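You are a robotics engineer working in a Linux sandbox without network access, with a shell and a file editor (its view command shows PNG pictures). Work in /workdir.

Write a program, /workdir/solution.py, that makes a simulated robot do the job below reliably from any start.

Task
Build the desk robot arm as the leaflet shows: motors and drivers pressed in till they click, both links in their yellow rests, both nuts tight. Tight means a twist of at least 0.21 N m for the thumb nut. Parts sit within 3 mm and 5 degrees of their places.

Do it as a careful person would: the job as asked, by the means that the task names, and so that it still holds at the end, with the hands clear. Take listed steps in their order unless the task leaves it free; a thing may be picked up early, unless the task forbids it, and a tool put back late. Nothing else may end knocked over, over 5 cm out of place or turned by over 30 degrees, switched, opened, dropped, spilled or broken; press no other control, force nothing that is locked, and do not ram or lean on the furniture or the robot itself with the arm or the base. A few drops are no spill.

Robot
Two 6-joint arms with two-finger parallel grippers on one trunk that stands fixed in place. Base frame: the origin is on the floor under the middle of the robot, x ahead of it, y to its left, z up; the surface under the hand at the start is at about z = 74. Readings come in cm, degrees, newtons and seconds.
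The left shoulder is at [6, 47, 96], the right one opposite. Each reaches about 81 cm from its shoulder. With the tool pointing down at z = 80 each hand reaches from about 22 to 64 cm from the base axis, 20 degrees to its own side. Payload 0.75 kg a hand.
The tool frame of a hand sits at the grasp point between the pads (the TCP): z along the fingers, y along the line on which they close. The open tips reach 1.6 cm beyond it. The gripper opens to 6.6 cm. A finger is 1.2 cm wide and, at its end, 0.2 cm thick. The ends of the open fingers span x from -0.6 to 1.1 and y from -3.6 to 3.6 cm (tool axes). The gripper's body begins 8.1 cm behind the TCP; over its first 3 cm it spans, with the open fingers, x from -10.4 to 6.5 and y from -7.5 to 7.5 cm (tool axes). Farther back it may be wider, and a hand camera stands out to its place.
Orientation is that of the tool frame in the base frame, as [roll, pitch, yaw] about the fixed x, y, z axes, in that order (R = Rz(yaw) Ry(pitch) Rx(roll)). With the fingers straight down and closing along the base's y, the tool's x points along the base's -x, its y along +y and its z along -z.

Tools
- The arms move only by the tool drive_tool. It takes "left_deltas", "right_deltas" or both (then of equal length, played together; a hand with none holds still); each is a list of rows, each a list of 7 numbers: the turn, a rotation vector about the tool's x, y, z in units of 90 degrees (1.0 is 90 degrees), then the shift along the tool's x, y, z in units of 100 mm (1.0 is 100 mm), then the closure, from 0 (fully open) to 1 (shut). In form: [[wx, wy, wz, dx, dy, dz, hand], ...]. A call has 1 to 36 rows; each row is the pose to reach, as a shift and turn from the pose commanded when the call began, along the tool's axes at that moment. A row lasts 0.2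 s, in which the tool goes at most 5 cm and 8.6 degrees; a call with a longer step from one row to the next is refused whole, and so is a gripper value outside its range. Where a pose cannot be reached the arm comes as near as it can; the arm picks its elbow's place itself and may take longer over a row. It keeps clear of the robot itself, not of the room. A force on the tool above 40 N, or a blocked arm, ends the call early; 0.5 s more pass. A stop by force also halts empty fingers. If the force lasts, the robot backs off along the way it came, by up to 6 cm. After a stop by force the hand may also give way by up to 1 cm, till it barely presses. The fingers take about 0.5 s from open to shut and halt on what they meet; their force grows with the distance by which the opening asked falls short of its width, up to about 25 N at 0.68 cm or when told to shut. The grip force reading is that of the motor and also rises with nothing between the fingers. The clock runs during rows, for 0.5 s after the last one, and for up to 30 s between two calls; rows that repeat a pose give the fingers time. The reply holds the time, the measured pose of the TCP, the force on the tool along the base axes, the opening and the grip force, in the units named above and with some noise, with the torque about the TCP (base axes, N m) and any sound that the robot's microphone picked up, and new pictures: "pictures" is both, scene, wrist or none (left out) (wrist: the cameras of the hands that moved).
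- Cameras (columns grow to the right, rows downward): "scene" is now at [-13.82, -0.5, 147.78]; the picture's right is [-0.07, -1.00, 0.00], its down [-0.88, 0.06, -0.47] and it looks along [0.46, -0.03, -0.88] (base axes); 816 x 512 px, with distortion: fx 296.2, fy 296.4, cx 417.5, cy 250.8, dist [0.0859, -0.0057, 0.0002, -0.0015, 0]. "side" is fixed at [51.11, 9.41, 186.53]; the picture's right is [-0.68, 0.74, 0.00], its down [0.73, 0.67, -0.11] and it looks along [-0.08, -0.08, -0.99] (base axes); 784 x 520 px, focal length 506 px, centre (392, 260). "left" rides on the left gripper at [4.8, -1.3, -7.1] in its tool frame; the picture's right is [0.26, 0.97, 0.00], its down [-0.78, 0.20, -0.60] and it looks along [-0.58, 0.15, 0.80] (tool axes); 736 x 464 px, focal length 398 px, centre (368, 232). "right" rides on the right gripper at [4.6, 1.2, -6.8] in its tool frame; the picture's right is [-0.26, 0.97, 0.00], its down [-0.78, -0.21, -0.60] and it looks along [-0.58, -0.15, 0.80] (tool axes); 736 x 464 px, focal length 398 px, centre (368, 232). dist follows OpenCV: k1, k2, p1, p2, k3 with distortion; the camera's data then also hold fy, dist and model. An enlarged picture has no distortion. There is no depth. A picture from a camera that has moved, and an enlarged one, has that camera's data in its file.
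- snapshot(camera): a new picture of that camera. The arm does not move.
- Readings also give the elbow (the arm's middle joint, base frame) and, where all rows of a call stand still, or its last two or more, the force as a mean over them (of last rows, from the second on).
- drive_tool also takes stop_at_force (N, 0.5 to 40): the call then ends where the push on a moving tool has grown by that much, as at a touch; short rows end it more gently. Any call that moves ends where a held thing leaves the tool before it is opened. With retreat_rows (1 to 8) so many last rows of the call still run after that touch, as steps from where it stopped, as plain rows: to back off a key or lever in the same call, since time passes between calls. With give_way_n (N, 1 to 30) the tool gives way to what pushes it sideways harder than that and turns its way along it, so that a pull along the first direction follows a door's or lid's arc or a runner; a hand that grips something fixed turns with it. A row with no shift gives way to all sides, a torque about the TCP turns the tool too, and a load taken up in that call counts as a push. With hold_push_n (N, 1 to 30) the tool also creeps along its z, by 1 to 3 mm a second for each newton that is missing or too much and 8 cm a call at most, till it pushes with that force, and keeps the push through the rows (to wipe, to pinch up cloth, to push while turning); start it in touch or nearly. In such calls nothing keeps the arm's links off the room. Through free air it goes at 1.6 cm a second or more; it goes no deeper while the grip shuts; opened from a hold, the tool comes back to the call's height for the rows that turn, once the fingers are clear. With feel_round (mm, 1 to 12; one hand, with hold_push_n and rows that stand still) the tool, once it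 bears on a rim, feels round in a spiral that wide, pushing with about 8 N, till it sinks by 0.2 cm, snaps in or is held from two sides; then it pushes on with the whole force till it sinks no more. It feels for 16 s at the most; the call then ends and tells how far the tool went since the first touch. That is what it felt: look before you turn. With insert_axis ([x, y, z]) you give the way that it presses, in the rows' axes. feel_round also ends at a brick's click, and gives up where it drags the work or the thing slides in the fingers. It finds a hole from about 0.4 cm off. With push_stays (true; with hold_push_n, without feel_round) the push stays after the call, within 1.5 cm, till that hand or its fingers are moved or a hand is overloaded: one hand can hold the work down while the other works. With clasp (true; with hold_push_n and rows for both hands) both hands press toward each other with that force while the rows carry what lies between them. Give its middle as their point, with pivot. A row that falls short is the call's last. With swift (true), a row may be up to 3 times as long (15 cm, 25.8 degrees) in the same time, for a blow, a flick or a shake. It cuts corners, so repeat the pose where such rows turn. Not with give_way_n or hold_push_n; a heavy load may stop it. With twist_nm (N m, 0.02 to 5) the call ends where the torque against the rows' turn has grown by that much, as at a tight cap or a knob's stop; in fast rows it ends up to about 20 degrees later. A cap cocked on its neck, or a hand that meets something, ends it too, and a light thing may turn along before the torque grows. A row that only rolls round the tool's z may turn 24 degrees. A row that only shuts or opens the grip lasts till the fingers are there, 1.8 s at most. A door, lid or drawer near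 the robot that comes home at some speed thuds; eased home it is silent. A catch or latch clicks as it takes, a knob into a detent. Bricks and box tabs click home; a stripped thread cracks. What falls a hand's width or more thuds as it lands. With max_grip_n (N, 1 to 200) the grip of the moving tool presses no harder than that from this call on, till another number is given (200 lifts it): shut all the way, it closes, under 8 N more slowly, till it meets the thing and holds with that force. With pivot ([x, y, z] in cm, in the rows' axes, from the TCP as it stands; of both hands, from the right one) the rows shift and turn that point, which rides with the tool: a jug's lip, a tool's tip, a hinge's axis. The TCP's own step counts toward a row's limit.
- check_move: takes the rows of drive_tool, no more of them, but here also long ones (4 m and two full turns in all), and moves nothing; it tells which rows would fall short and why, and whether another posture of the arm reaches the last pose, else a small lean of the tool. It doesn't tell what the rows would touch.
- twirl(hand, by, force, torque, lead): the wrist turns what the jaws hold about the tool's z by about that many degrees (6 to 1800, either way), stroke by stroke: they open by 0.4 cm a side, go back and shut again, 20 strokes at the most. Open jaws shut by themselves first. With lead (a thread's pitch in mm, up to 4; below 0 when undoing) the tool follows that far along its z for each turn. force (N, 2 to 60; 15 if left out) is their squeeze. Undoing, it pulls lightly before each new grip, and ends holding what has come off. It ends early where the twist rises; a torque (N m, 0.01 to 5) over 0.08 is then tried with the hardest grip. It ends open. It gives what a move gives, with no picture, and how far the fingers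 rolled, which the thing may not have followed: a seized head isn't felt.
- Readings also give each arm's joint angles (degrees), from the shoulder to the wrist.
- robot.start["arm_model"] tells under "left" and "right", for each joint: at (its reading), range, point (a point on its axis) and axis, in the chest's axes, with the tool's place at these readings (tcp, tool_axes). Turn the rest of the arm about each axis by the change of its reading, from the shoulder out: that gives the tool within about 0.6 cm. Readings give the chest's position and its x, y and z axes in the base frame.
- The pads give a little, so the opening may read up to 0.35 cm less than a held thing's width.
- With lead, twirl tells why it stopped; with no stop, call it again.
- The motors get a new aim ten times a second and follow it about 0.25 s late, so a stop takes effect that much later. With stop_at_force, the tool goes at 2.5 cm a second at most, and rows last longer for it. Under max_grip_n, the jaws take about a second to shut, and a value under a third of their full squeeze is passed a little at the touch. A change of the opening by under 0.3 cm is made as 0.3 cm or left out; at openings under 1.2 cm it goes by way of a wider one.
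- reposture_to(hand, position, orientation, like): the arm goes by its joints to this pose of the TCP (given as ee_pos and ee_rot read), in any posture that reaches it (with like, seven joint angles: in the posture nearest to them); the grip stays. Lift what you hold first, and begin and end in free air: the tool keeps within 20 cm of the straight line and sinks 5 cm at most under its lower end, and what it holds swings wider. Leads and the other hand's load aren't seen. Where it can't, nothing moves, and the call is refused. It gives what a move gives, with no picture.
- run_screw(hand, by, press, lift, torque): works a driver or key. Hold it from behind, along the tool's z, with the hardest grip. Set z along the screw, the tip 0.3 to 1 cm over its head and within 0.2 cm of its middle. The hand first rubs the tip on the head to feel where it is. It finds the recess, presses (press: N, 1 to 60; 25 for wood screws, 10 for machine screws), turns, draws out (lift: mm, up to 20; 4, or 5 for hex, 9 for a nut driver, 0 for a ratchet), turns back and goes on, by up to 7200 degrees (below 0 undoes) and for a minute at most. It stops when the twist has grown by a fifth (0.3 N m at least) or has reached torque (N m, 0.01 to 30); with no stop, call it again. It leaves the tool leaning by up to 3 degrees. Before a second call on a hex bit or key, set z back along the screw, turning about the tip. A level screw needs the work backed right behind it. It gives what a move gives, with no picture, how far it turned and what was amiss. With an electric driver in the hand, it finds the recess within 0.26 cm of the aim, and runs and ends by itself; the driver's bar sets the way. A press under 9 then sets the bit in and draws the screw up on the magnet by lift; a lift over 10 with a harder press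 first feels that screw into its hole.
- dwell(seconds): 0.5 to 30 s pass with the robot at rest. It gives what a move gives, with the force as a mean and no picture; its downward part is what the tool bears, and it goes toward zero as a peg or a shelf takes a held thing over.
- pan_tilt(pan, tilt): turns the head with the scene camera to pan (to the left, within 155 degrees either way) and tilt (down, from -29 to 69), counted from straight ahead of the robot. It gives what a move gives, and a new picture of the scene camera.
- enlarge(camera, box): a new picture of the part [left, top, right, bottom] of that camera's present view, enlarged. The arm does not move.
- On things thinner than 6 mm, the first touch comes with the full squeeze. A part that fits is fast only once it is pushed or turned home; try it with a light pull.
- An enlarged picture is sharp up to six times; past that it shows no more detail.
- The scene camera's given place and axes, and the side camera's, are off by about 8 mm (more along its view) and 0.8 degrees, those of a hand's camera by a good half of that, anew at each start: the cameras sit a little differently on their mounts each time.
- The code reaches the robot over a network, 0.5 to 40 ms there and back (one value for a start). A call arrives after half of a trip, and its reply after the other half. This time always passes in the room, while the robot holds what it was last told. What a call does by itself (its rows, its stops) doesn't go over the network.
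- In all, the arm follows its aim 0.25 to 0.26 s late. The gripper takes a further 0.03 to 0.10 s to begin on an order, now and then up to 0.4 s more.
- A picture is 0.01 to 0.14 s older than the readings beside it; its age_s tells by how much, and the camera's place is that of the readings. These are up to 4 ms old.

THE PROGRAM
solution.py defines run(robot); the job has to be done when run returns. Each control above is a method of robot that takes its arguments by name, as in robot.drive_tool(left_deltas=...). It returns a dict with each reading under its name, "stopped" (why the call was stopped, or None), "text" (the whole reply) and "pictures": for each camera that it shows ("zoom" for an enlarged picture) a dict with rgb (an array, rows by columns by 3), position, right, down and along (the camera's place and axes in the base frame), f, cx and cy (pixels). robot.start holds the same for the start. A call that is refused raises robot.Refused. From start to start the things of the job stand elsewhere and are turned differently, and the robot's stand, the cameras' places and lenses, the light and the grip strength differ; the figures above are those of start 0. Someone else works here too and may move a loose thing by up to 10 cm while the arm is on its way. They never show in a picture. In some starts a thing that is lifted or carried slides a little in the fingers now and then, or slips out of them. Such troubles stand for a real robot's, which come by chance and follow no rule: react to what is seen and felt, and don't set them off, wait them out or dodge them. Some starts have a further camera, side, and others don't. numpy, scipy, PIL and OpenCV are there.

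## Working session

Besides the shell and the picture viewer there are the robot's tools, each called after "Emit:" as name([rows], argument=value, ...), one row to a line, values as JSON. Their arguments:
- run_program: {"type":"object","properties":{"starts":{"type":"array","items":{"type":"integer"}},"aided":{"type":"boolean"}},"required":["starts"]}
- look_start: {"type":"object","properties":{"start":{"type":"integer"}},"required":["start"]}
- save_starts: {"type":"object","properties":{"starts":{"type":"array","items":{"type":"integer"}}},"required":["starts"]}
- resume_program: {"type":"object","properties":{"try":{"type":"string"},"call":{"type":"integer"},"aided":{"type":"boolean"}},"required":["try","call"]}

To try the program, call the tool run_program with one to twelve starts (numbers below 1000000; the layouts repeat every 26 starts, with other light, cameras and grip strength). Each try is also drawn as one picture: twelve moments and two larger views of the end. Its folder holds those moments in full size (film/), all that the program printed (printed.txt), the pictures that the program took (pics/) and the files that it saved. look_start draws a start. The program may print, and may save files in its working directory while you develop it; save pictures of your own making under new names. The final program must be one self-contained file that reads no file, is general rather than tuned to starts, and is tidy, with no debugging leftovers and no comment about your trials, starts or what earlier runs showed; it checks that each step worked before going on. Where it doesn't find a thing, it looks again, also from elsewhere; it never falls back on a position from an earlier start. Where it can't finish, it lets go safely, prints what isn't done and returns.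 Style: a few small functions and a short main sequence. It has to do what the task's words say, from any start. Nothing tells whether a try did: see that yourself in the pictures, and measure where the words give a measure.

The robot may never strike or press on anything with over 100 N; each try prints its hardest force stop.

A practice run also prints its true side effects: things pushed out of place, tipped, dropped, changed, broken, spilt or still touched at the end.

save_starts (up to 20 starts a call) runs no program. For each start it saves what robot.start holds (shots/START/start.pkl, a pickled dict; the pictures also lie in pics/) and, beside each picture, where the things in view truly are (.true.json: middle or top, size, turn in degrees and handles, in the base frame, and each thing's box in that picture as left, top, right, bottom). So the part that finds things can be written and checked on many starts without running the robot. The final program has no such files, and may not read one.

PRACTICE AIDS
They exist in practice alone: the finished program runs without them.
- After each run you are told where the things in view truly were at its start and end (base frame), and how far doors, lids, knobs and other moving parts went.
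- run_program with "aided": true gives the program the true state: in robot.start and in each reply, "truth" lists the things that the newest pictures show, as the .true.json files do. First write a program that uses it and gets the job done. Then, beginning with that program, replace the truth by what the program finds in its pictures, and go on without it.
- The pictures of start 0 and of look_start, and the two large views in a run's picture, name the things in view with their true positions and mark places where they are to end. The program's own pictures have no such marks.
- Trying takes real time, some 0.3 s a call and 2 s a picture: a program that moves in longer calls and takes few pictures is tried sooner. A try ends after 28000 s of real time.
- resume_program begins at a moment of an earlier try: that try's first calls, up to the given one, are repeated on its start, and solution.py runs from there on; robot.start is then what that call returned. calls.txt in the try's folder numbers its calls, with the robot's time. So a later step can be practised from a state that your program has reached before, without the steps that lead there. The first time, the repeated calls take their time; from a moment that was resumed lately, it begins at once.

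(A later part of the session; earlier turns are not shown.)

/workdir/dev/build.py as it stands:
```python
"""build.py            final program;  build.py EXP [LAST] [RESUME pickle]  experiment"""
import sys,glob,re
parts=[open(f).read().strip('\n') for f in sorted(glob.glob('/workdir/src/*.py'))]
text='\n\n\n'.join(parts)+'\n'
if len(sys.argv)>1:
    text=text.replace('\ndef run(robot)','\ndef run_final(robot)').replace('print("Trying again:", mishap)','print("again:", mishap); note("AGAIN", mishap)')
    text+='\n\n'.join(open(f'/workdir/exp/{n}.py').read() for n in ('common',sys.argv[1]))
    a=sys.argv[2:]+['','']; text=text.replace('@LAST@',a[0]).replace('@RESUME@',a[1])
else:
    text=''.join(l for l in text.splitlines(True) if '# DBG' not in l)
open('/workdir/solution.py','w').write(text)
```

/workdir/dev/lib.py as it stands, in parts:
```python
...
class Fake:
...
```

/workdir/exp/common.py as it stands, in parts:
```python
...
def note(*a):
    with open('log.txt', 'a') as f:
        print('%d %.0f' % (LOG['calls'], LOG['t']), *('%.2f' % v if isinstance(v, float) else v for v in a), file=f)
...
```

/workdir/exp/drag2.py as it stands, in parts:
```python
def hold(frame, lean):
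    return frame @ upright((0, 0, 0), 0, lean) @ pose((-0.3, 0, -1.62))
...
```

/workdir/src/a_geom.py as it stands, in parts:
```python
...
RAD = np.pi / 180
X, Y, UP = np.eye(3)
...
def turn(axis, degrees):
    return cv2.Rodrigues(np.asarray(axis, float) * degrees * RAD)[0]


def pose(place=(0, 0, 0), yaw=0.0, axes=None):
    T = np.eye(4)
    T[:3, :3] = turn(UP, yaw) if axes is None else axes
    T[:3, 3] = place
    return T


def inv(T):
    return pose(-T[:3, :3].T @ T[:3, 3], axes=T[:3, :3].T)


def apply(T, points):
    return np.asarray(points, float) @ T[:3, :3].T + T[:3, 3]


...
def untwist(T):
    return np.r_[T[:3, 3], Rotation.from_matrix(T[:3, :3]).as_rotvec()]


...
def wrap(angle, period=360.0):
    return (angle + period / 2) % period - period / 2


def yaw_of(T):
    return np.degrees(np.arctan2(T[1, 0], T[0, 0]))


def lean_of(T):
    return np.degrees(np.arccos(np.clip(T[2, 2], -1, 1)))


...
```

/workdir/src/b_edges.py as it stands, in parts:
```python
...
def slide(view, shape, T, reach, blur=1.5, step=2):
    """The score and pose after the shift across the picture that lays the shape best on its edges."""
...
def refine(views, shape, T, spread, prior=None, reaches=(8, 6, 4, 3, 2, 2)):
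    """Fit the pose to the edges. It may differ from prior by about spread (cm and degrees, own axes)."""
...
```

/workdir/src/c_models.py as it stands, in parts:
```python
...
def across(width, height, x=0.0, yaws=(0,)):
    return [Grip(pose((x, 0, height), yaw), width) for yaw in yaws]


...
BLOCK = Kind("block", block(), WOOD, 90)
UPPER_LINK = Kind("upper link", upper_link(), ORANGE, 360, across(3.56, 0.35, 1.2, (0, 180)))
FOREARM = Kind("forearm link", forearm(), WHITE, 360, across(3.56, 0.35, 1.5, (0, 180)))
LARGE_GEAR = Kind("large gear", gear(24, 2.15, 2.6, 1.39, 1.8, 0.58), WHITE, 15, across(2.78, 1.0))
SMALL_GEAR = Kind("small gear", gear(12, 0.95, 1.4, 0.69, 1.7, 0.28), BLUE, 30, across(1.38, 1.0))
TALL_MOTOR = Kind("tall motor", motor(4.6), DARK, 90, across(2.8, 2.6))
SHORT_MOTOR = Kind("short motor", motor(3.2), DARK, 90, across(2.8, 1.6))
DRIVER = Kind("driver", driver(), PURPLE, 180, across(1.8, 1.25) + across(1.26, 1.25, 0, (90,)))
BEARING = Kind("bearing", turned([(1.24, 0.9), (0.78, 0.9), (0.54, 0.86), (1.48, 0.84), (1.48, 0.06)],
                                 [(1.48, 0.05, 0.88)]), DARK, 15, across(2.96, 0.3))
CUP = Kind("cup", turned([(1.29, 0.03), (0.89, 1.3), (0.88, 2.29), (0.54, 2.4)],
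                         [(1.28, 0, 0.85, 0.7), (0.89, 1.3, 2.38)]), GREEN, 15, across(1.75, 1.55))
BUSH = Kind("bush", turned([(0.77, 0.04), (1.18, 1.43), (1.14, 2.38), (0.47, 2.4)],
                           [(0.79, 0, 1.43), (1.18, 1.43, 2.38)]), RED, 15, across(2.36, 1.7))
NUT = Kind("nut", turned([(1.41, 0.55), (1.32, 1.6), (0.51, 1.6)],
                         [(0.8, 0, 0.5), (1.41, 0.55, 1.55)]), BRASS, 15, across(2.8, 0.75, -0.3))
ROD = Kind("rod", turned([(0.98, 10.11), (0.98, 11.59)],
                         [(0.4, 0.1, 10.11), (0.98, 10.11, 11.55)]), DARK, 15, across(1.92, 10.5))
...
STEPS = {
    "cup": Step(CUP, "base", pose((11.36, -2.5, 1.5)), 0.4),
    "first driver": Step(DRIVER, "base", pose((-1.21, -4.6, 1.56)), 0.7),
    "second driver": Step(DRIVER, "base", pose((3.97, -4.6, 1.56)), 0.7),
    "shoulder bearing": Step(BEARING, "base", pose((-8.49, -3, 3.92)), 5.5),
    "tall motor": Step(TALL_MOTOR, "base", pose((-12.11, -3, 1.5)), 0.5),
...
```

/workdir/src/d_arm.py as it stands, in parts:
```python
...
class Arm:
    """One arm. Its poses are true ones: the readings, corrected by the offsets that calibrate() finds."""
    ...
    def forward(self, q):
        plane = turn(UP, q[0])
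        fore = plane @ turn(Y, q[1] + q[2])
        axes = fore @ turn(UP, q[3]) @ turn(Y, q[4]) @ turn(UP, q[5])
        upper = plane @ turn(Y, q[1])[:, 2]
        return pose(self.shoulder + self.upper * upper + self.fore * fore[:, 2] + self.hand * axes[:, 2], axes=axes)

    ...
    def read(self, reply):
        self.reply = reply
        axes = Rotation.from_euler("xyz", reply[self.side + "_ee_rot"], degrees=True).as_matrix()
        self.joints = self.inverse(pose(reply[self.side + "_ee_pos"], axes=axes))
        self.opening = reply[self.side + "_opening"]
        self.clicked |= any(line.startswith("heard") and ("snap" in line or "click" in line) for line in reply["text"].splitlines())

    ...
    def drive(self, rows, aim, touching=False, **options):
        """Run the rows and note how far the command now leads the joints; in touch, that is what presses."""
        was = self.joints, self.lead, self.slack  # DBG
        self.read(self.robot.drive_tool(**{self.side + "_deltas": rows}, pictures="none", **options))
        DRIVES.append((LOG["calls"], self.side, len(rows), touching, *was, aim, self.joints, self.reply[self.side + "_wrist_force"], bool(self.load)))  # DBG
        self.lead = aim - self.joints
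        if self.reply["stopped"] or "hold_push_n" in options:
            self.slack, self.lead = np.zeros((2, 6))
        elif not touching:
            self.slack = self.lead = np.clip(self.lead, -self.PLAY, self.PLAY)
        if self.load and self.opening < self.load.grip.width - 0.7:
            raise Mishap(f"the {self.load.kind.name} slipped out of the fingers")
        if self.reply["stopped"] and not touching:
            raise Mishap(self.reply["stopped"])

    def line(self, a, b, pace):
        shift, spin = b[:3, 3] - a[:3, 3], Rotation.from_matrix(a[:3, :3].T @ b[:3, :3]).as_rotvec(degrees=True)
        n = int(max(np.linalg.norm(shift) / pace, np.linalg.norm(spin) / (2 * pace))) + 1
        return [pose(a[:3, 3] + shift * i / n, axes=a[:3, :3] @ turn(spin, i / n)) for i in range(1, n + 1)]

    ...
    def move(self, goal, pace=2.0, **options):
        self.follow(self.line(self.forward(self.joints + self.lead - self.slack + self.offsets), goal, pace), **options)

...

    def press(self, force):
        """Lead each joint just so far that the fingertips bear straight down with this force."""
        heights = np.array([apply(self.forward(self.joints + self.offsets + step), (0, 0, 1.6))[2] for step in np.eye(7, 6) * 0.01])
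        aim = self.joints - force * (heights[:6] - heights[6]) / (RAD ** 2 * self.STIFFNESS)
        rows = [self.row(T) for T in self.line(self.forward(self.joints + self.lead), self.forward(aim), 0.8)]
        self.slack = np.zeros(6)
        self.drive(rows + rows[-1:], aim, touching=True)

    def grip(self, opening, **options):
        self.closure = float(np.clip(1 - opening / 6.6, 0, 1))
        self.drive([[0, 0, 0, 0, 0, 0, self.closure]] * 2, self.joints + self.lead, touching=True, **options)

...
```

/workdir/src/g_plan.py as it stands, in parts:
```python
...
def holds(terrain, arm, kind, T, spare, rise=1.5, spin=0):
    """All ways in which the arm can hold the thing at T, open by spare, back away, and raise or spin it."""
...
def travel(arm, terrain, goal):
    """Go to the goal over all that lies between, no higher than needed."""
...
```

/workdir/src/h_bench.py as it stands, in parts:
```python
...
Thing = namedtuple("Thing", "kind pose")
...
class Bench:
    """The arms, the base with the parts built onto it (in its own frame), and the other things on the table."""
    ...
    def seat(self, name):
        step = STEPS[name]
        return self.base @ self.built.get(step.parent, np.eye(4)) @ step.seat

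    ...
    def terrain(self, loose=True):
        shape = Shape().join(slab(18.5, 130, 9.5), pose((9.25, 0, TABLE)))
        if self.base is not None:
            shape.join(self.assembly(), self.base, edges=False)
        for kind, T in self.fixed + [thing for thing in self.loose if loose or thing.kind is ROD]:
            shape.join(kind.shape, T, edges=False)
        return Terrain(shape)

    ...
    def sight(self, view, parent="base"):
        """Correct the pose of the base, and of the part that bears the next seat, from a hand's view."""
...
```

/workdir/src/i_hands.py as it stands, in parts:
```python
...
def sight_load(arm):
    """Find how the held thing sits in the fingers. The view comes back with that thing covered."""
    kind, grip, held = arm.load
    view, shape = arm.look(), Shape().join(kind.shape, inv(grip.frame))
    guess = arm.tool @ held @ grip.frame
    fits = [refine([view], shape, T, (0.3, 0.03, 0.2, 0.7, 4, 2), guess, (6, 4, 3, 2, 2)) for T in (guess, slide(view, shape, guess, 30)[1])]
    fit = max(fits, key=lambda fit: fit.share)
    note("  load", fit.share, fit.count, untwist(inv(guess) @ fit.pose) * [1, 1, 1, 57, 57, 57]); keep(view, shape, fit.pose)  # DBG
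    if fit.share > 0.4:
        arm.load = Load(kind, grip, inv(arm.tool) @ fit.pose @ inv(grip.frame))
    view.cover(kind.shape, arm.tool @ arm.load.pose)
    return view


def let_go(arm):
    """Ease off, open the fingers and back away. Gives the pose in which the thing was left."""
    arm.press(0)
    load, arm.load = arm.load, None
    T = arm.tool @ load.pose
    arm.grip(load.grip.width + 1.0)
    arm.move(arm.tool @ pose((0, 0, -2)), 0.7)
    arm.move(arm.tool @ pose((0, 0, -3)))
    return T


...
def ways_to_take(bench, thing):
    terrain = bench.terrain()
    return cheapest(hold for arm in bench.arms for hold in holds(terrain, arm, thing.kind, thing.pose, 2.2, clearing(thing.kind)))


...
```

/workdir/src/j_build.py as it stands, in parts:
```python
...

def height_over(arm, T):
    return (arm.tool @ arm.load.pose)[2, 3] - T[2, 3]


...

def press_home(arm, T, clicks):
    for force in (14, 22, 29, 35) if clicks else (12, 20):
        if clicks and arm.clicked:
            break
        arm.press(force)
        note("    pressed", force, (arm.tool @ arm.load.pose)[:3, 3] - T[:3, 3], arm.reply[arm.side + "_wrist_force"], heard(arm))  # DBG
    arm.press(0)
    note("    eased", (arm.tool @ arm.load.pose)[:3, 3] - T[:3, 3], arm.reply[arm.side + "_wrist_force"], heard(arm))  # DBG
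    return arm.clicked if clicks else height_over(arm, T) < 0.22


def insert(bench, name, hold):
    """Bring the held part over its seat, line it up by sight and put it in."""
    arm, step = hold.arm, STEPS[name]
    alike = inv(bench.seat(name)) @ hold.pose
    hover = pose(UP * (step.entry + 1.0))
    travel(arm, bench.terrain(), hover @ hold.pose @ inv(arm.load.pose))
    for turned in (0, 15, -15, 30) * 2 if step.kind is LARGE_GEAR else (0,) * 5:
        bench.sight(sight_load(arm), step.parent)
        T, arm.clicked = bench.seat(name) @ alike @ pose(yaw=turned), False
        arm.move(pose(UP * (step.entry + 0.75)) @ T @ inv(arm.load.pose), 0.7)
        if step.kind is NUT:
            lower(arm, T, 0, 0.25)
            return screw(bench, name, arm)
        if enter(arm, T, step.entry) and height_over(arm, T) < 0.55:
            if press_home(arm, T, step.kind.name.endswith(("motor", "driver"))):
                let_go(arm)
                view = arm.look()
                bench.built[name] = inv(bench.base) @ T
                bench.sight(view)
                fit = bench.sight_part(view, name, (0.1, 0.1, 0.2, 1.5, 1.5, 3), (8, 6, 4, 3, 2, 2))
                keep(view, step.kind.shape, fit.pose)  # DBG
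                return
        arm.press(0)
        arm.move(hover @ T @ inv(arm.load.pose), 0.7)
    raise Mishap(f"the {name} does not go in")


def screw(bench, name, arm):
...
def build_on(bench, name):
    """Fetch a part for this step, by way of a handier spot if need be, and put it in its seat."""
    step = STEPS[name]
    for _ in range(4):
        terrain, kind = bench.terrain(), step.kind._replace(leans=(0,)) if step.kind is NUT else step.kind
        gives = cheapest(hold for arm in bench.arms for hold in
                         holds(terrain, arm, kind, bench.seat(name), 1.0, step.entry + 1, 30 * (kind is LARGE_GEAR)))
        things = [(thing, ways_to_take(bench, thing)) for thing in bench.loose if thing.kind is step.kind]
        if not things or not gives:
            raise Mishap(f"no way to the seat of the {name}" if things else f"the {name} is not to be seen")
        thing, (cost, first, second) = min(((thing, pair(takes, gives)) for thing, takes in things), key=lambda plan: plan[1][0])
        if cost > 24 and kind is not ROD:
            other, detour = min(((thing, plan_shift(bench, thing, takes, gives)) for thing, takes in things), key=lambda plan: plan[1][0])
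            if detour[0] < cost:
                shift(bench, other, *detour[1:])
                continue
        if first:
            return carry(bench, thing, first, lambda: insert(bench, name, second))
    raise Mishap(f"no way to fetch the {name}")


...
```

```bash
cd /workdir; sed -n '/===== shoulder small/,/AGAIN the sh/p' runs/021_start10/log.txt | grep -v "seen" | sed -n '11,75p' | cut -c1-130; echo; sed -n '/===== shoulder small/,/===== shoulder large/p' runs/021_start7/log.txt | cut -c1-130|tail -22; cat > dev/drv.py <<'E'
import pickle,glob,sys,numpy as np
np.set_printoptions(precision=2,suppress=True,linewidth=200)
for f in sorted(glob.glob(f'runs/{sys.argv[1]}*/drives.pkl')):
    D=pickle.load(open(f,'rb'))
    for side in ('left','right'):
        R=[d for d in D if d[1]==side and not d[3]]
        dq=np.array([d[8]-d[4] for d in R]); lead=np.array([d[7]-d[8] for d in R]); sl=np.array([d[6] for d in R]); n=np.array([d[2] for d in R])
        s=''
        for i in range(6):
            for sg in (-1,1):
                m=(dq[:,i]*sg>0.5)&(sl[:,i]*sg>0.99*[.15,1.1,.35,.12,.2,.13][i])&(n<9)
                s+=' %5.2f(%.2f)'%(np.median(lead[m,i]),1.48*np.median(abs(lead[m,i]-np.median(lead[m,i]))))
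            s+=' |'
        print(f[9:17],side[0],s)
E
python3 dev/drv.py 021
```

```text
481 616    STOP drive_tool stopped in row 3 (left hand): it sank and bears again, or is held from two sides
481 616     felt [ 1.46 -1.46  0.1 ] the left tool went since the first touch: [0.81, -0.58, -1.23]
482 618     low -0.10 [ 0.79 -0.84  0.91] [11.9, -13.6, -0.1] 
486 621   load 0.42 60 [-0.02  0.    0.02  0.05  1.51 -0.44]
486 621   base 0.73 711 [ 0.    0.   -0.01]
486 621   part tall motor 0.73 79 [-0.   -0.01 -0.   -0.07 -0.02 -0.04]
489 623     low 1.86 [-0.05  0.02  1.77] [-2.8, 3.1, 1.6] 
490 624     low 1.66 [-0.01 -0.01  1.57] [1.0, -0.5, 2.0] 
491 625     low 1.46 [-0.02  0.01  1.55] [-1.1, 0.8, 7.1] 
492 625     low 1.26 [-0.01  0.01  1.54] [-1.3, 1.5, 11.1] 
493 626     low 1.06 [ 0.   -0.02  1.53] [-2.5, 2.1, 11.4] 
494 627     low 0.86 [ 0.11 -0.14  1.49] [-1.9, 1.6, 12.1] 
496 646     felt [ 0.05 -0.02 -0.11] the left tool went since the first touch: [-0.22, 0.32, -1.53]
497 647     pressed 12 [ 0.04  0.02 -0.19] [-7.2, 2.5, 21.3] 
498 648     pressed 20 [ 0.03  0.02 -0.2 ] [-7.3, 2.4, 30.5] 
499 650     eased [ 0.03  0.01 -0.21] [-4.6, -1.3, 13.7] 
505 656   base 0.68 757 [-0.02  0.01  0.01]
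505 656   part shoulder small gear 0.58 91 [ 0.02  0.04  0.04  0.1  -0.99  3.52]
506 657 ===== shoulder large gear cpu 29.63
506 657 take large gear left 0 [29.55 38.02]
522 676   load 0.92 131 [ 0.03  0.01 -0.04 -0.04 -0.09  0.03]
522 676   base 0.79 515 [ 0.04 -0.01 -0.02]
522 676   part upper link 0.79 202 [ 0.02  0.01 -0.01  0.05  0.06  0.03]
525 678     low 3.34 [-0.02  0.01  3.1 ] [1.0, -0.8, 2.7] 
526 679     low 3.14 [-0.07  0.09  2.88] [-0.1, -1.0, 2.7] 
527 680     low 2.18 [-0.04  0.02  1.98] [2.1, -0.9, 2.1] 
528 681     low 1.48 [-0.08  0.06  1.28] [1.1, -2.6, 2.7] 
529 682     low 0.78 [-0.02  0.    0.75] [1.5, -1.5, 12.6] 
530 683     low 0.08 [ 0.04 -0.06  0.74] [-0.8, 2.3, 19.7] 
534 687   load 0.89 131 [ 0.    0.   -0.    0.02 -0.01  0.01]
534 687   base 0.78 504 [ 0.02 -0.01 -0.  ]
534 687   part upper link 0.81 196 [ 0.    0.01 -0.    0.06  0.01  0.03]
537 691     low 3.59 [ 0.07 -0.08  3.77] [-2.3, 3.1, 0.5] 
538 692     low 3.39 [0.07 0.09 3.43] [0.2, -0.2, 2.9] 
539 692     low 3.19 [0.09 0.05 3.25] [-0.1, -1.0, 1.8] 
540 693     low 2.99 [0.14 0.02 3.04] [1.0, -0.9, 1.5] 
541 694     low 2.79 [0.1  0.04 2.83] [0.5, -2.3, 2.6] 
542 695     low 2.13 [0.11 0.06 2.24] [0.3, -1.8, 2.7] 
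543 696     low 1.43 [0.11 0.08 1.52] [0.9, -1.9, 3.1] 
544 697     low 0.73 [0.13 0.02 0.89] [-0.3, -2.3, 5.6] 
545 698     low 0.03 [0.1  0.01 0.73] [-0.5, 0.0, 16.2] 
549 702   load 0.94 131 [ 0.    0.   -0.01  0.04  0.07  0.  ]
549 702   base 0.77 541 [ 0.02 -0.02 -0.01]
549 702   part upper link 0.81 136 [ 0.01 -0.01 -0.   -0.07  0.07  0.05]
553 708     low 3.69 [ 0.02 -0.02  3.73] [0.3, 0.0, 1.0] 
554 709     low 3.49 [-0.03 -0.03  3.51] [1.0, -0.9, 2.4] 
555 710     low 3.29 [-0.04 -0.04  3.31] [0.5, -1.5, 2.7] 
556 711     low 3.09 [-0.03 -0.04  3.14] [1.4, -2.4, 3.5] 
557 711     low 2.89 [-0.06 -0.04  2.97] [0.5, -1.0, 3.3] 
558 712     low 2.69 [-0.06 -0.03  2.78] [2.3, -2.1, 2.6] 
559 713     low 2.08 [-0.08 -0.01  2.16] [1.1, -2.3, 2.0] 
560 714     low 1.38 [-0.07  0.    1.46] [0.4, -0.8, 2.0] 
561 715     low 0.68 [-0.01 -0.02  0.91] [0.3, -1.1, 5.9] 
562 716     low 0.00 [ 0.04 -0.06  0.64] [-2.6, 2.1, 11.3] 
566 720   load 0.74 126 [-0.01  0.01 -0.06  0.22  4.72  1.53]
566 720   base 0.75 493 [-0.02  0.    0.02]
566 720   part upper link 0.81 115 [-0.06  0.02 -0.01 -0.06 -0.04 -0.26]
570 729     low 3.75 [ 0.09 -0.14  3.82] [-2.6, 2.8, -0.4] 
571 729     low 3.55 [-0.05  0.08  3.51] [1.2, -1.8, 1.7] 
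572 730     low 3.35 [0.   0.14 3.23] [0.0, -1.3, 3.0] 
573 731     low 3.15 [0.   0.11 3.04] [0.7, 0.0, 2.8] 
574 732     low 2.95 [0.04 0.07 2.87] [1.6, -1.3, 3.3] 
575 732     low 2.17 [0.02 0.09 2.11] [0.6, -1.9, 2.9] 
576 733     low 1.47 [0.05 0.09 1.42] [0.8, -1.5, 2.4] 
577 734     low 0.77 [ 0.12 -0.02  0.8 ] [2.3, -2.7, 5.1] 

482 584 ===== shoulder small gear cpu 33.55
482 584 take small gear right 22 [ 45.32 -20.95]
489 596   seen 0.90 104 [-0.07  0.05 -0.02 -0.   -0.09  0.13]
492 598   seen 0.82 104 [ 0.02 -0.02 -0.02  0.02 -0.09  0.09]
502 609   load 0.67 58 [ 0.18 -0.02  0.15  0.05 -0.62  0.71]
502 609   base 0.77 110 [-0.13  0.12  0.05]
502 609   part tall motor 0.77 52 [-0.01  0.01 -0.    0.07 -0.03 -0.15]
505 612     low 1.32 [-0.16  0.18  1.17] [5.2, 10.7, 0.7] 
506 613     low 0.47 [-0.19  0.16  0.19] [1.5, 3.5, 3.4] 
507 614     low 0.00 [-0.14  0.18  0.11] [0.9, 2.8, 11.4] 
508 615     low -0.20 [-0.12  0.23  0.11] [-0.5, -1.9, 11.4] 
509 615     low -0.40 [-0.13  0.28  0.1 ] [0.7, 3.2, 15.4] 
510 617     pressed 12 [-0.13  0.28  0.1 ] [-3.2, -5.5, 17.7] 
511 618     pressed 20 [-0.11  0.28 -0.04] [-5.0, -12.1, 22.1] 
512 620     eased [-0.12  0.27 -0.04] [0.7, 1.2, 4.5] 
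518 625   base 0.69 237 [ 0.    0.02 -0.03]
518 625   part shoulder small gear 0.67 102 [ 0.04 -0.02  0.02 -0.38 -0.8   0.33]
519 626 ===== shoulder large gear cpu 34.21
start0/d l  -0.10(0.14) -0.06(0.86) | -0.97(0.40)  0.77(0.30) | -0.20(0.36)  0.40(0.33) | -0.06(0.33)  0.09(0.21) | -0.30(0.27)  0.20(0.19) | -0.08(0.28) -0.07(0.41) |
start0/d r   0.04(0.15) -0.02(0.06) | -1.13(0.15)  0.60(0.51) | -0.50(0.59)  0.36(0.27) |  0.65(0.74)  0.20(0.52) | -0.22(0.28)  0.33(0.51) | -0.12(0.56) -0.03(0.86) |
start1/d l  -0.12(0.26)  0.15(0.22) | -1.06(0.34)  0.86(0.48) | -0.34(0.56)  0.27(0.56) | -0.11(0.46) -0.05(0.50) | -0.12(0.47)  0.19(0.48) | -0.06(0.56) -0.01(0.52) |
start1/d r  -0.05(0.26)  0.10(0.15) | -0.82(0.37)  0.83(0.45) | -0.17(0.33)  0.24(0.38) |  0.22(0.83) -0.27(0.57) | -0.06(0.68)  0.02(0.29) | -0.16(0.54) -0.38(0.51) |
start10/ l  -0.12(0.18) -0.09(0.31) | -1.09(0.32)  0.98(0.34) | -0.58(0.43)  0.31(0.29) | -0.10(0.35)  0.05(0.36) | -0.18(0.46)  0.31(0.32) | -0.18(0.34) -0.08(0.31) |
start10/ r   0.02(0.50)  0.05(0.06) | -1.00(0.33)  0.76(0.54) | -0.42(0.48)  0.32(0.51) | -0.03(0.42)  0.08(0.55) | -0.41(0.60)  0.20(0.45) | -0.02(0.50) -0.21(0.41) |
start7/d l  -0.01(0.08)  0.10(0.21) | -1.05(0.25)  0.88(0.32) | -0.34(0.27)  0.35(0.25) | -0.03(0.29)  0.14(0.40) | -0.20(0.29)  0.15(0.32) | -0.03(0.46)  0.06(0.40) |
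start7/d r   0.20(0.28)  0.15(0.18) | -1.01(0.26)  0.58(0.44) | -0.16(0.66)  0.22(0.78) | -0.30(0.53)  0.09(0.90) | -0.09(0.37)  0.30(0.34) |  0.15(0.78)  0.31(0.61) |
```

```bash
cd /workdir; grep -h "low\|felt\|AGAIN\|large" runs/021_start7/log.txt | sed -n '/===== shoulder large/,$p' | awk '$3!="low" || $4<0.2' | cut -c1-100 | head -40; sed -n '/===== shoulder small/,$p' runs/021_start1/log.txt | grep -v "low\|seen"| cut -c1-130 | head -50; python3 - <<'E'
import cv2,glob,numpy as np
fs=['runs/021_start10/v0505.jpg','runs/021_start10/v0522.jpg','runs/021_start10/v0549.jpg','runs/021_start10/v0486.jpg']
I=[cv2.resize(cv2.imread(f),None,fx=.7,fy=.7,interpolation=cv2.INTER_AREA) for f in fs]
cv2.imwrite('/tmp/m.png',np.vstack([np.hstack(I[:2]),np.hstack(I[2:])]))
E
```

```text
519 626 ===== shoulder large gear cpu 34.21
519 626 take large gear left 0 [38.24 40.31]
544 656     low 0.00 [0.04 0.   0.54] [-0.8, 0.1, 12.4] 
561 674     low 0.12 [0.03 0.01 0.76] [-1.1, 2.6, 12.3] 
577 691     low 0.12 [ 0.03 -0.11  0.7 ] [-1.5, 3.4, 12.3] 
592 710     low 0.04 [ 0.21 -0.05  0.84] [-3.4, 3.7, 17.9] 
607 727     low 0.00 [ 0.1  -0.12  0.66] [-2.0, 5.1, 14.1] 
620 741     low 0.11 [ 0.06 -0.08  0.82] [-2.2, 5.9, 18.0] 
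649 775     low 0.14 [ 0.17 -0.03  0.81] [-4.9, 3.1, 17.6] 
660 789 AGAIN the shoulder large gear does not go in
668 792 take large gear left 0 [38.51 40.47]
692 820     low 0.10 [ 0.06 -0.09  0.59] [-1.3, 1.5, 10.6] 
693 821     low -0.10 [ 0.08 -0.11  0.46] [-1.5, 2.4, 11.6] 
711 840     low 0.09 [ 0.18 -0.08  0.8 ] [-2.5, 2.9, 16.7] 
726 856     low 0.03 [ 0.14 -0.1   0.83] [-4.4, 3.9, 16.3] 
742 876     low 0.04 [0.09 0.01 0.71] [-1.7, 3.2, 19.5] 
757 893     low 0.14 [ 0.04 -0.1   0.72] [0.3, 2.5, 11.8] 
772 908     low 0.00 [0.1  0.   0.73] [-3.5, 5.9, 21.4] 
788 925     low 0.00 [ 0.06 -0.09  0.75] [-3.0, 4.4, 14.7] 
812 956 AGAIN the shoulder large gear does not go in
571 764 ===== shoulder small gear cpu 37.16
571 764 take small gear left 34 [51.74 22.2 ]
589 784   load 0.74 70 [ 0.11 -0.    0.    0.19 -1.01 -0.05]
589 784   base 0.60 91 [ 0.15 -0.05  0.  ]
589 784   part tall motor 0.74 74 [ 0.   -0.   -0.   -0.   -0.04  0.02]
599 808    STOP drive_tool stopped in row 3 (left hand): it sank and bears again, or is held from two sides
599 808     felt [ 1.23 -2.    0.01] the left tool went since the first touch: [0.57, -0.91, -1.37]
600 810     pressed 12 [ 1.22 -2.04 -0.22] [7.2, -12.5, 14.1] 
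601 812     pressed 20 [ 1.19 -2.11 -0.35] [3.2, -6.2, 18.7] 
602 814     eased [ 1.09 -2.19 -0.29] [-4.8, 7.5, 0.0] 
608 819   base 0.41 189 [-0.16 -0.01 -0.02]
608 819   part shoulder small gear 0.20 103 [ 0.01 -0.01  0.04  0.91 -0.27 -1.05]
609 820 ===== shoulder large gear cpu 37.77
609 820 take large gear left 28 [37.2  23.07]
629 842   load 0.77 110 [ 0.12 -0.02  0.01  0.25 -0.14 -0.04]
629 842   base 0.60 92 [0.01 0.12 0.03]
629 842   part upper link 0.54 45 [ 0.    0.    0.   -0.   -0.03 -0.07]
639 852   load 0.79 110 [-0.01 -0.01  0.   -0.03  0.01 -0.02]
639 852   base 0.59 98 [-0.03  0.03 -0.  ]
639 852   part upper link 0.58 50 [-0.    0.   -0.   -0.   -0.04 -0.03]
652 865   load 0.81 110 [-0.02 -0.    0.   -0.21  1.69  0.17]
652 865   base 0.45 109 [ 0.01 -0.03 -0.01]
652 865   part upper link 0.54 43 [ 0.    0.01 -0.    0.05 -0.   -0.08]
667 882   load 0.79 111 [-0.03  0.    0.   -0.52  3.3   0.53]
667 882   base 0.61 87 [ 0.   -0.11  0.02]
667 882   part upper link 0.52 47 [-0.01  0.   -0.   -0.   -0.03  0.03]
683 902   load 0.87 111 [-0.03 -0.   -0.   -0.23  3.47  0.61]
683 902   base 0.37 175 [ 0.01  0.04 -0.08]
688 909   load 0.92 111 [-0.02 -0.    0.01 -0.   -0.08  0.06]
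693 914 AGAIN the base is not where it was
701 920 survey [38.5  -0.04] 90.19 [] 2
701 920 take large gear left 28 [37.14 22.86]
721 944   load 0.81 124 [-0.05 -0.03 -0.01 -0.37 -0.12  0.64]
721 944   base 0.63 70 [ 0.    0.18 -0.06]
721 944   part upper link 0.46 35 [ 0.    0.   -0.   -0.01 -0.   -0.01]
734 955   load 0.80 128 [-0.06 -0.01 -0.   -0.64  6.28  0.82]
734 955   base 0.64 76 [ 0.01  0.06 -0.02]
734 955   part upper link 0.48 37 [ 0.    0.   -0.   -0.02 -0.02 -0.03]
749 969   load 0.84 128 [-0.02 -0.01  0.01 -0.08  0.1  -0.04]
749 969   base 0.43 108 [0.01 0.06 0.02]
749 969   part upper link 0.58 36 [-0.   -0.   -0.   -0.   -0.03 -0.03]
765 987   load 0.82 128 [-0.03  0.   -0.   -0.25  3.37  0.65]
765 987   base 0.76 66 [ 0.   -0.12  0.02]
765 987   part upper link 0.58 40 [-0.   -0.   -0.    0.01 -0.03 -0.  ]
779 1005   load 0.84 131 [-0.07 -0.    0.01 -0.51  5.67  0.89]
779 1005   base 0.27 144 [ 0.03  0.03 -0.07]
784 1012   load 0.88 130 [-0.   -0.    0.   -0.01 -0.05  0.04]
789 1018 AGAIN the base is not where it was
799 1024 survey [38.49 -0.03] 90.02 [] 2
799 1024 Stopped too many tries
```

View /tmp/m.png

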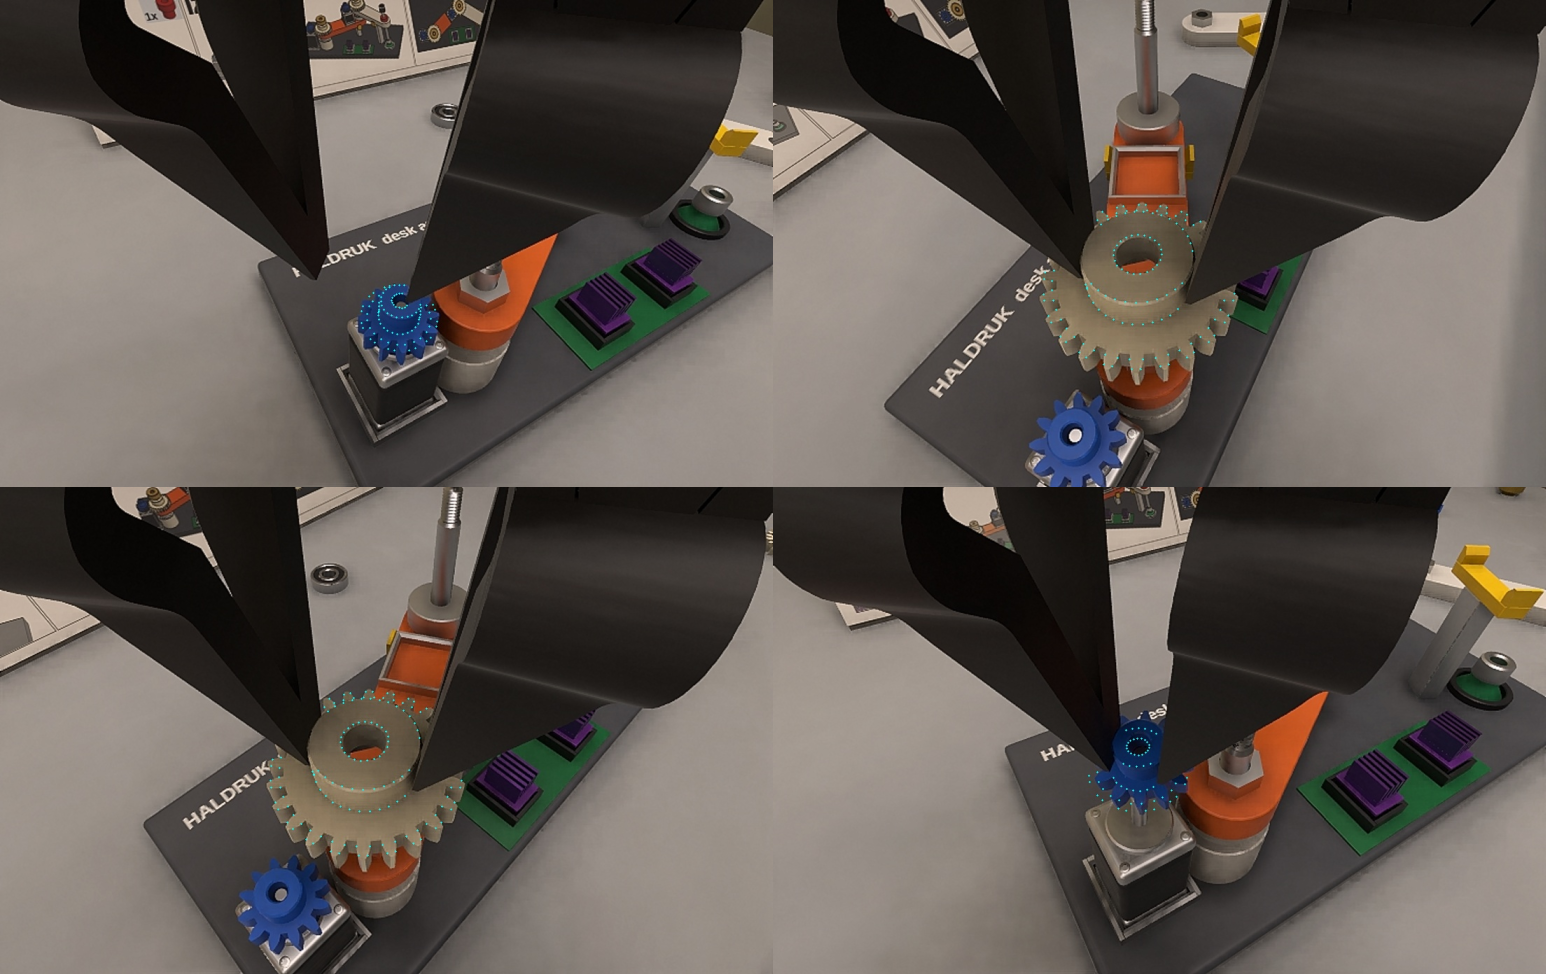

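```bash
cd /workdir; awk '$1>=543 && $1<=553 || $1>=691 && $1<=702' runs/021_start7/log.txt | cut -c1-110; ls runs/021_start7/pics | tail -3; python3 - <<'E'
import cv2,glob,numpy as np,re
out=[]
for r in ('021_start7','021_start10'):
    L=open(f'runs/{r}/log.txt').read(); L=L[L.index('===== shoulder large'):]
    cs=[int(l.split()[0]) for l in L.split('\n') if ' load ' in l][:5]
    row=[]
    for c in cs:
        I=cv2.imread(f'runs/{r}/v{c:04d}.jpg'); row.append(cv2.resize(I[290:450,440:600],None,fx=1.9,fy=1.9,interpolation=cv2.INTER_CUBIC))
    out.append(np.hstack(row))
cv2.imwrite('/tmp/m.png',np.vstack(out))
E
```

```text
543 655     low 0.65 [-0.    0.06  0.74] [-1.0, -0.7, 6.6] 
544 656     low 0.00 [0.04 0.   0.54] [-0.8, 0.1, 12.4] 
545 657     pressed 12 [0.03 0.02 0.47] [1.9, -3.5, 11.9] 
546 658     pressed 20 [0.03 0.02 0.42] [-0.3, 0.2, 19.2] 
547 660     eased [0.01 0.01 0.42] [-2.0, 3.6, -0.6] 
551 663   load 0.91 125 [-0.05  0.01  0.05  0.8   7.09 -0.2 ]
551 663   base 0.71 427 [ 0.    0.03 -0.01]
551 663   part upper link 0.73 183 [-0.02  0.   -0.   -0.04  0.04 -0.04]
691 819     low 0.80 [ 0.04 -0.03  0.77] [1.4, -2.9, 8.2] 
692 820     low 0.10 [ 0.06 -0.09  0.59] [-1.3, 1.5, 10.6] 
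693 821     low -0.10 [ 0.08 -0.11  0.46] [-1.5, 2.4, 11.6] 
694 822     pressed 12 [ 0.08 -0.1   0.44] [-3.4, 4.6, 13.0] 
695 823     pressed 20 [ 0.08 -0.1   0.41] [-3.6, 4.4, 18.6] 
696 824     eased [ 0.07 -0.13  0.42] [2.0, -2.6, 4.5] 
700 828   load 0.85 122 [-0.07  0.    0.05  0.6   7.81 -0.01]
700 828   base 0.73 445 [ 0.02 -0.03 -0.03]
700 828   part upper link 0.76 189 [-0.02  0.    0.   -0.03 -0.11 -0.04]
875_zoom.png
876_zoom.json
876_zoom.png
```

View /tmp/m.png

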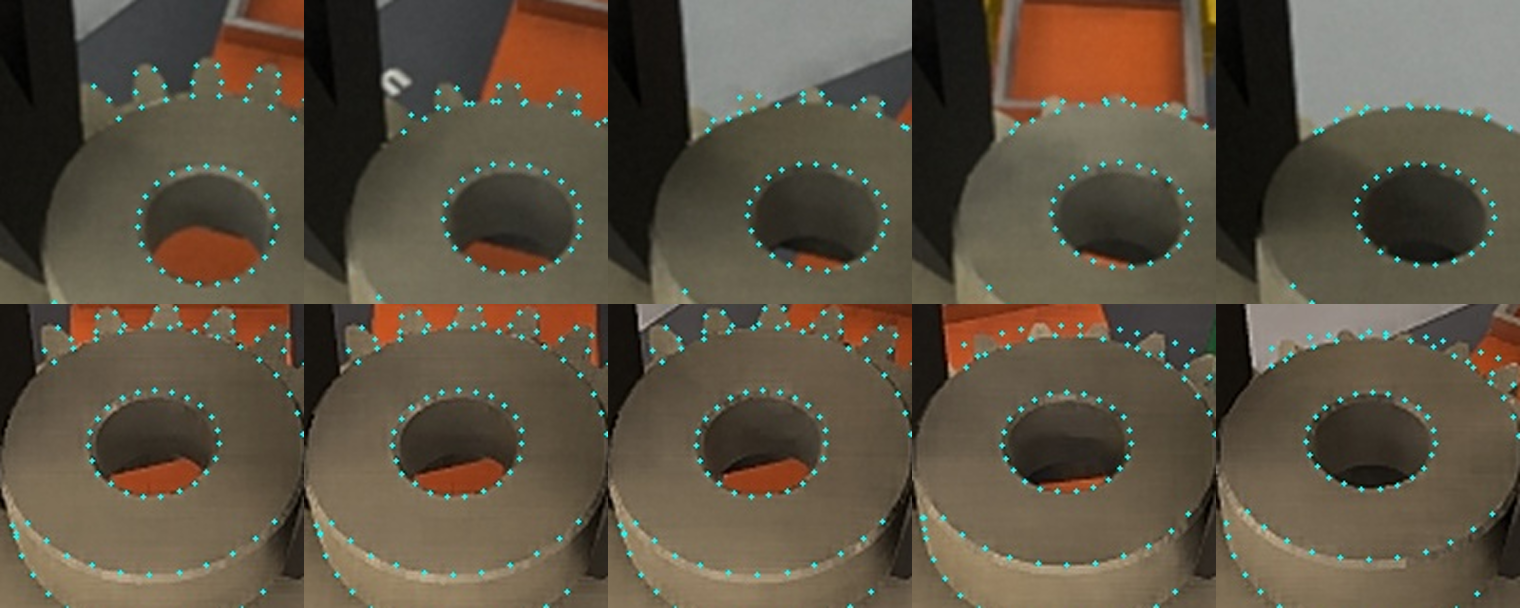

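```bash
cd /workdir
python3 - <<'E'
s=open('/workdir/src/d_arm.py').read()
i=s.index('    def press(self'); j=s.index('    def grip(self')
s=s[:i]+'''    def levers(self, point):
        """For a degree of each joint: how far a point that rides with the tool goes, and how far the tool turns."""
        about = pose(point)
        moved = [inv(about) @ self.forward(self.joints + self.offsets + step) @ inv(self.tool) @ about for step in np.eye(6) * 0.01]
        return np.array([untwist(T) for T in moved]) * 100 / [1, 1, 1, RAD, RAD, RAD]

    def lead_through(self, leads, rest=0):
        aims = [self.forward(self.joints + lead) for lead in (self.lead, *leads)]
        rows = [self.row(T) for a, b in zip(aims, aims[1:]) for T in self.line(a, b, 1.5)]
        self.drive(rows + rows[-1:] * rest, self.joints + leads[-1], touching=True)

    def nudge(self, point, shift, spin):
        """Shift a point a little and spin the tool about the vertical. Waist and elbow, which stick most, keep still."""
        step, before = np.zeros(6), self.joints
        step[[1, 3, 4, 5]] = np.linalg.solve(self.levers(point)[np.ix_([1, 3, 4, 5], [0, 1, 2, 5])].T, [*shift, spin])
        self.slack = self.PLAY * np.sign(step) * (abs(step) > 0.05)
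        self.lead_through([step + self.slack])
        self.rebase(before, self.slack * (self.joints - before) > 0.06 * self.PLAY)

    def rebase(self, before, sliding):
        """A joint that slides is led by just its friction, whatever was asked of it."""
        self.lead = np.where(sliding, self.slack, self.lead)

    def press(self, force, sway=0.0, spin=0.0):
        """Lead each joint just so far that the fingertips bear straight down with this force, swaying and spinning to and fro first."""
        levers, phases = self.levers(apply(self.tool, (0, 0, 1.6))), np.arange(24 * (sway > 0), -1, -1) * np.pi / 4
        forces = np.c_[sway * np.cos(phases) * (phases > 0), sway * np.sin(phases), np.full(len(phases), -force)]
        leads = forces @ levers[:, :3].T / (100 * RAD ** 2 * self.STIFFNESS)
        self.slack = np.zeros(6)
        self.lead_through(leads + np.outer(spin * np.sin(phases * 2 / 3), np.linalg.inv(levers)[5]), 1)

'''+s[j:]
s=s.replace('''        self.rebase(before, self.slack * (self.joints - before) > 0.06 * self.PLAY)

    def rebase(self, before, sliding):
        """A joint that slides is led by just its friction, whatever was asked of it."""
        self.lead = np.where(sliding, self.slack, self.lead)
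''','''        self.lead = np.where(np.sign(step) * (self.joints - before) > 0.06, self.slack, self.lead)
''')
s=s.replace('''        was = self.joints, self.lead, self.slack  # DBG
''','''        was = self.joints, self.lead, self.slack  # DBG
        before = self.joints
''')
s=s.replace('''            self.slack = self.lead = np.clip(self.lead, -self.PLAY, self.PLAY)
''','''            sliding = self.slack / self.PLAY * (self.joints - before) > 0.2
            self.slack = self.lead = np.where(sliding, self.slack, np.clip(self.lead, -self.PLAY, self.PLAY))
''')
s=s.replace('if self.reply["stopped"] or "hold_push_n" in options:','if self.reply["stopped"]:')
open('/workdir/src/d_arm.py','w').write(s)

s=open('/workdir/src/c_models.py').read()
s=s.replace('''ORANGE, 360, across(3.56, 0.35, 1.2, (0, 180)))''','''ORANGE, 360,
                  across(3.56, 0.35, 1.2, (0, 180)) + across(3.56, 0.35, 4.6, (0, 180)) + across(3.18, 1.7, 12, range(0, 360, 30)))''')
s=s.replace('''WHITE, 360, across(3.56, 0.35, 1.5, (0, 180)))''','''WHITE, 360,
               across(3.56, 0.35, 1.5, (0, 180)) + across(3.56, 0.35, 8, (0, 180)) + across(1.96, 1.55, 0, range(0, 360, 60)))''')
open('/workdir/src/c_models.py','w').write(s)

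s=open('/workdir/src/i_hands.py').read()
s=s.replace('''    fits = [refine([view], shape, T, (0.3, 0.03, 0.2, 0.7, 4, 2), guess, (6, 4, 3, 2, 2)) for T in (guess, slide(view, shape, guess, 30)[1])]
    fit = max(fits, key=lambda fit: fit.share)
''','''    starts = [slide(view, shape, guess @ pose(axes=turn(Y, tilt)), 30)[1] for tilt in (0, -6, 6, -13, 13, -21, 21, -30, 30)]
    fit = max((refine([view], shape, T, (0.3, 0.03, 0.2, 0.7, 10, 2), guess, (6, 4, 3, 2, 2)) for T in [guess] + starts),
              key=lambda fit: fit.share * np.sqrt(fit.count) * (1 - np.linalg.norm(untwist(inv(guess) @ fit.pose)) / 4))
''')
open('/workdir/src/i_hands.py','w').write(s)

s=open('/workdir/src/j_build.py').read()
i=s.index('def height_over'); j=s.index('def press_home')
s=s[:i]+'''def offset(arm, T):
    """Where the held part is, counted from T."""
    return (arm.tool @ arm.load.pose)[:3, 3] - T[:3, 3]


def steer(arm, T, height):
    held = arm.tool @ arm.load.pose
    arm.nudge(held[:3, 3], height * UP - offset(arm, T), wrap(yaw_of(T) - yaw_of(held)))
    note("    steer", height, offset(arm, T), wrap(yaw_of(T) - yaw_of(arm.tool @ arm.load.pose)), arm.reply[arm.side + "_wrist_force"])  # DBG


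def land(arm, T, entry):
    """Steer the held part softly down past the height of its seat's entry. Whether it has gone in."""
    aim = offset(arm, T)[2]
    for _ in range(14):
        aside, height = np.linalg.norm(offset(arm, T)[:2]), offset(arm, T)[2]
        if height < entry - 0.25 or height > aim + 0.55:
            break
        aim = aim - 0.2 if aside < 0.06 or aim < entry + 0.1 else max(aim - 0.15, entry + 0.2)
        steer(arm, T, aim)
    return offset(arm, T)[2] < entry - 0.25 and np.linalg.norm(offset(arm, T)[:2]) < 0.35


def thread(arm, T, spin):
    """Slide the held part down to T, jiggling it where it catches. Whether it got there."""
    aim, jiggles = offset(arm, T)[2], 0
    for _ in range(30):
        height = offset(arm, T)[2]
        if height < 0.25:
            return True
        if height > aim + 0.5:
            if jiggles == 3:
                break
            arm.press(10, 4, spin)
            arm.press(0)
            note("    jiggled", offset(arm, T), wrap(yaw_of(T) - yaw_of(arm.tool @ arm.load.pose)))  # DBG
            aim = offset(arm, T)[2]
            jiggles = jiggles + 1 if aim < height - 0.1 else 3
        aim = aim - 0.45
        arm.move(pose(UP * aim) @ T @ inv(arm.load.pose), 0.4, touching=True)
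        note("    low", aim, offset(arm, T), arm.reply[arm.side + "_wrist_force"])  # DBG
    return False


'''+s[j:]
s=s.replace("height_over(arm, T)","offset(arm, T)[2]")
i=s.index('    hover = pose(UP * (step.entry + 1.0))'); j=s.index('                let_go(arm)')
s=s[:i]+'''    hover = pose(UP * (step.entry + 1.3))
    travel(arm, bench.terrain(), hover @ hold.pose @ inv(arm.load.pose))
    for turned in (0, 15, -15, 30) * 2 if step.kind is LARGE_GEAR else (0,) * 5:
        bench.sight(sight_load(arm), step.parent)
        T, arm.clicked = bench.seat(name) @ alike @ pose(yaw=turned), False
        arm.move(pose(UP * (step.entry + 1.0)) @ T @ inv(arm.load.pose), 0.7)
        arm.move(pose(UP * (step.entry + 0.6)) @ T @ inv(arm.load.pose), 0.7)
        if step.kind is NUT:
            land(arm, T, step.entry)
            land(arm, T, 0)
            return screw(bench, name, arm)
        if land(arm, T, step.entry) and (step.entry < 1 or thread(arm, T, 4)):
            probe(bench, arm, name)  # DBG
            if press_home(arm, T, step.kind.name.endswith(("motor", "driver"))):
'''+s[j:]
s=s.replace('''        arm.press(0)
        arm.move(hover @ T''','''        probe(bench, arm, name)  # DBG
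        arm.press(0)
        arm.move(hover @ T''')
s=s.replace("                         holds(terrain, arm, kind, bench.seat(name), 1.0, step.entry + 1, 30 * (kind is LARGE_GEAR)))",
"                         holds(terrain, arm, kind, bench.seat(name), 1.0, step.entry + 1.3, 30 * (step.kind is LARGE_GEAR)))\n        gives = {key: hold._replace(cost=hold.cost + max(abs(hold.lean) - 16, 0)) for key, hold in gives.items() if hold.grip.frame[0, 3] < 2}")
s=s.replace("cost > 24 and kind is not ROD","cost > 22 and kind is not ROD")
open('/workdir/src/j_build.py','w').write(s)
open('/workdir/exp/common.py','a').write('''def probe(bench, arm, name):
    old = arm.load, bench.base, dict(bench.built); k = offset(arm, bench.seat(name))
    try: bench.sight(sight_load(arm), STEPS[name].parent)
    except Mishap: pass
    note('  PROBE', name, arm.side, 'kin', k, 'seen', offset(arm, bench.seat(name)), 'tilt', lean_of(arm.tool @ arm.load.pose))
    arm.load, bench.base, bench.built = old
''')
E
cat > dev/t_take.py <<'E'
exec(open('/workdir/dev/lib.py').read())
NAMES={'upper arm link':UPPER_LINK,'forearm link':FOREARM,'ball bearing':BEARING,'large gear':LARGE_GEAR,'small gear':SMALL_GEAR,'suction cup':CUP,'guide bush':BUSH,'lift rod':ROD,'tall motor':TALL_MOTOR,'short motor':SHORT_MOTOR,'thumb nut':NUT,'motor driver':DRIVER}
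for s in range(26):
    th={(t['name'],tuple(t['centre'])):t for f in glob.glob(f'shots/{s}/pics/*.true.json') for t in json.load(open(f))['things']}
    B=Bench(Fake(s))
    for t in th.values():
        T=pose((*t['centre'][:2],74),t['yaw'] or 0)
        if t['name']=='arm base': B.base=pose((38,0,74),90*np.sign(t['yaw'])); B0=T; continue
        k=NAMES[t['name']]; T=T@pose((-6 if k is UPPER_LINK else -5.5 if k is FOREARM else 0,0,0.4*(k is ROD)))
        if k is ROD: B.fixed.append(Thing(BLOCK,T@pose(-.4*UP)))
        B.loose.append(Thing(k,T))
    B.base=B0; out=''
    for t in B.loose:
        w=ways_to_take(B,t); c=min([h.cost for h in w.values()] or [99])
        if c>14: out+=' %s(%.0f,%.0f):%.0f/%d'%(t.kind.name,*t.pose[:2,3],c,len(w))
    print(s,out)
E
python3 dev/t_take.py; python3 dev/build.py main x /workdir/runs/021_start10/state_shoulder_small_gear.pkl; python3 -c "import solution"
```

```text
0 
1 
2  tall motor(62,-6):99/0
3  driver(65,4):99/0
4 
5  short motor(66,-34):99/0
6 
7 
8  short motor(64,-25):18/1
9 
10 
11  short motor(69,-41):99/0
12 
13 
14  bearing(61,1):99/0
15  cup(59,5):15/5
16  bush(66,-9):16/2
17  bearing(60,-6):19/2
18  short motor(72,-20):99/0
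19  small gear(61,2):17/1
20 
21  driver(61,1):99/0
22 
23 
24  forearm link(74,-31):99/0 short motor(66,-40):99/0
25 
```

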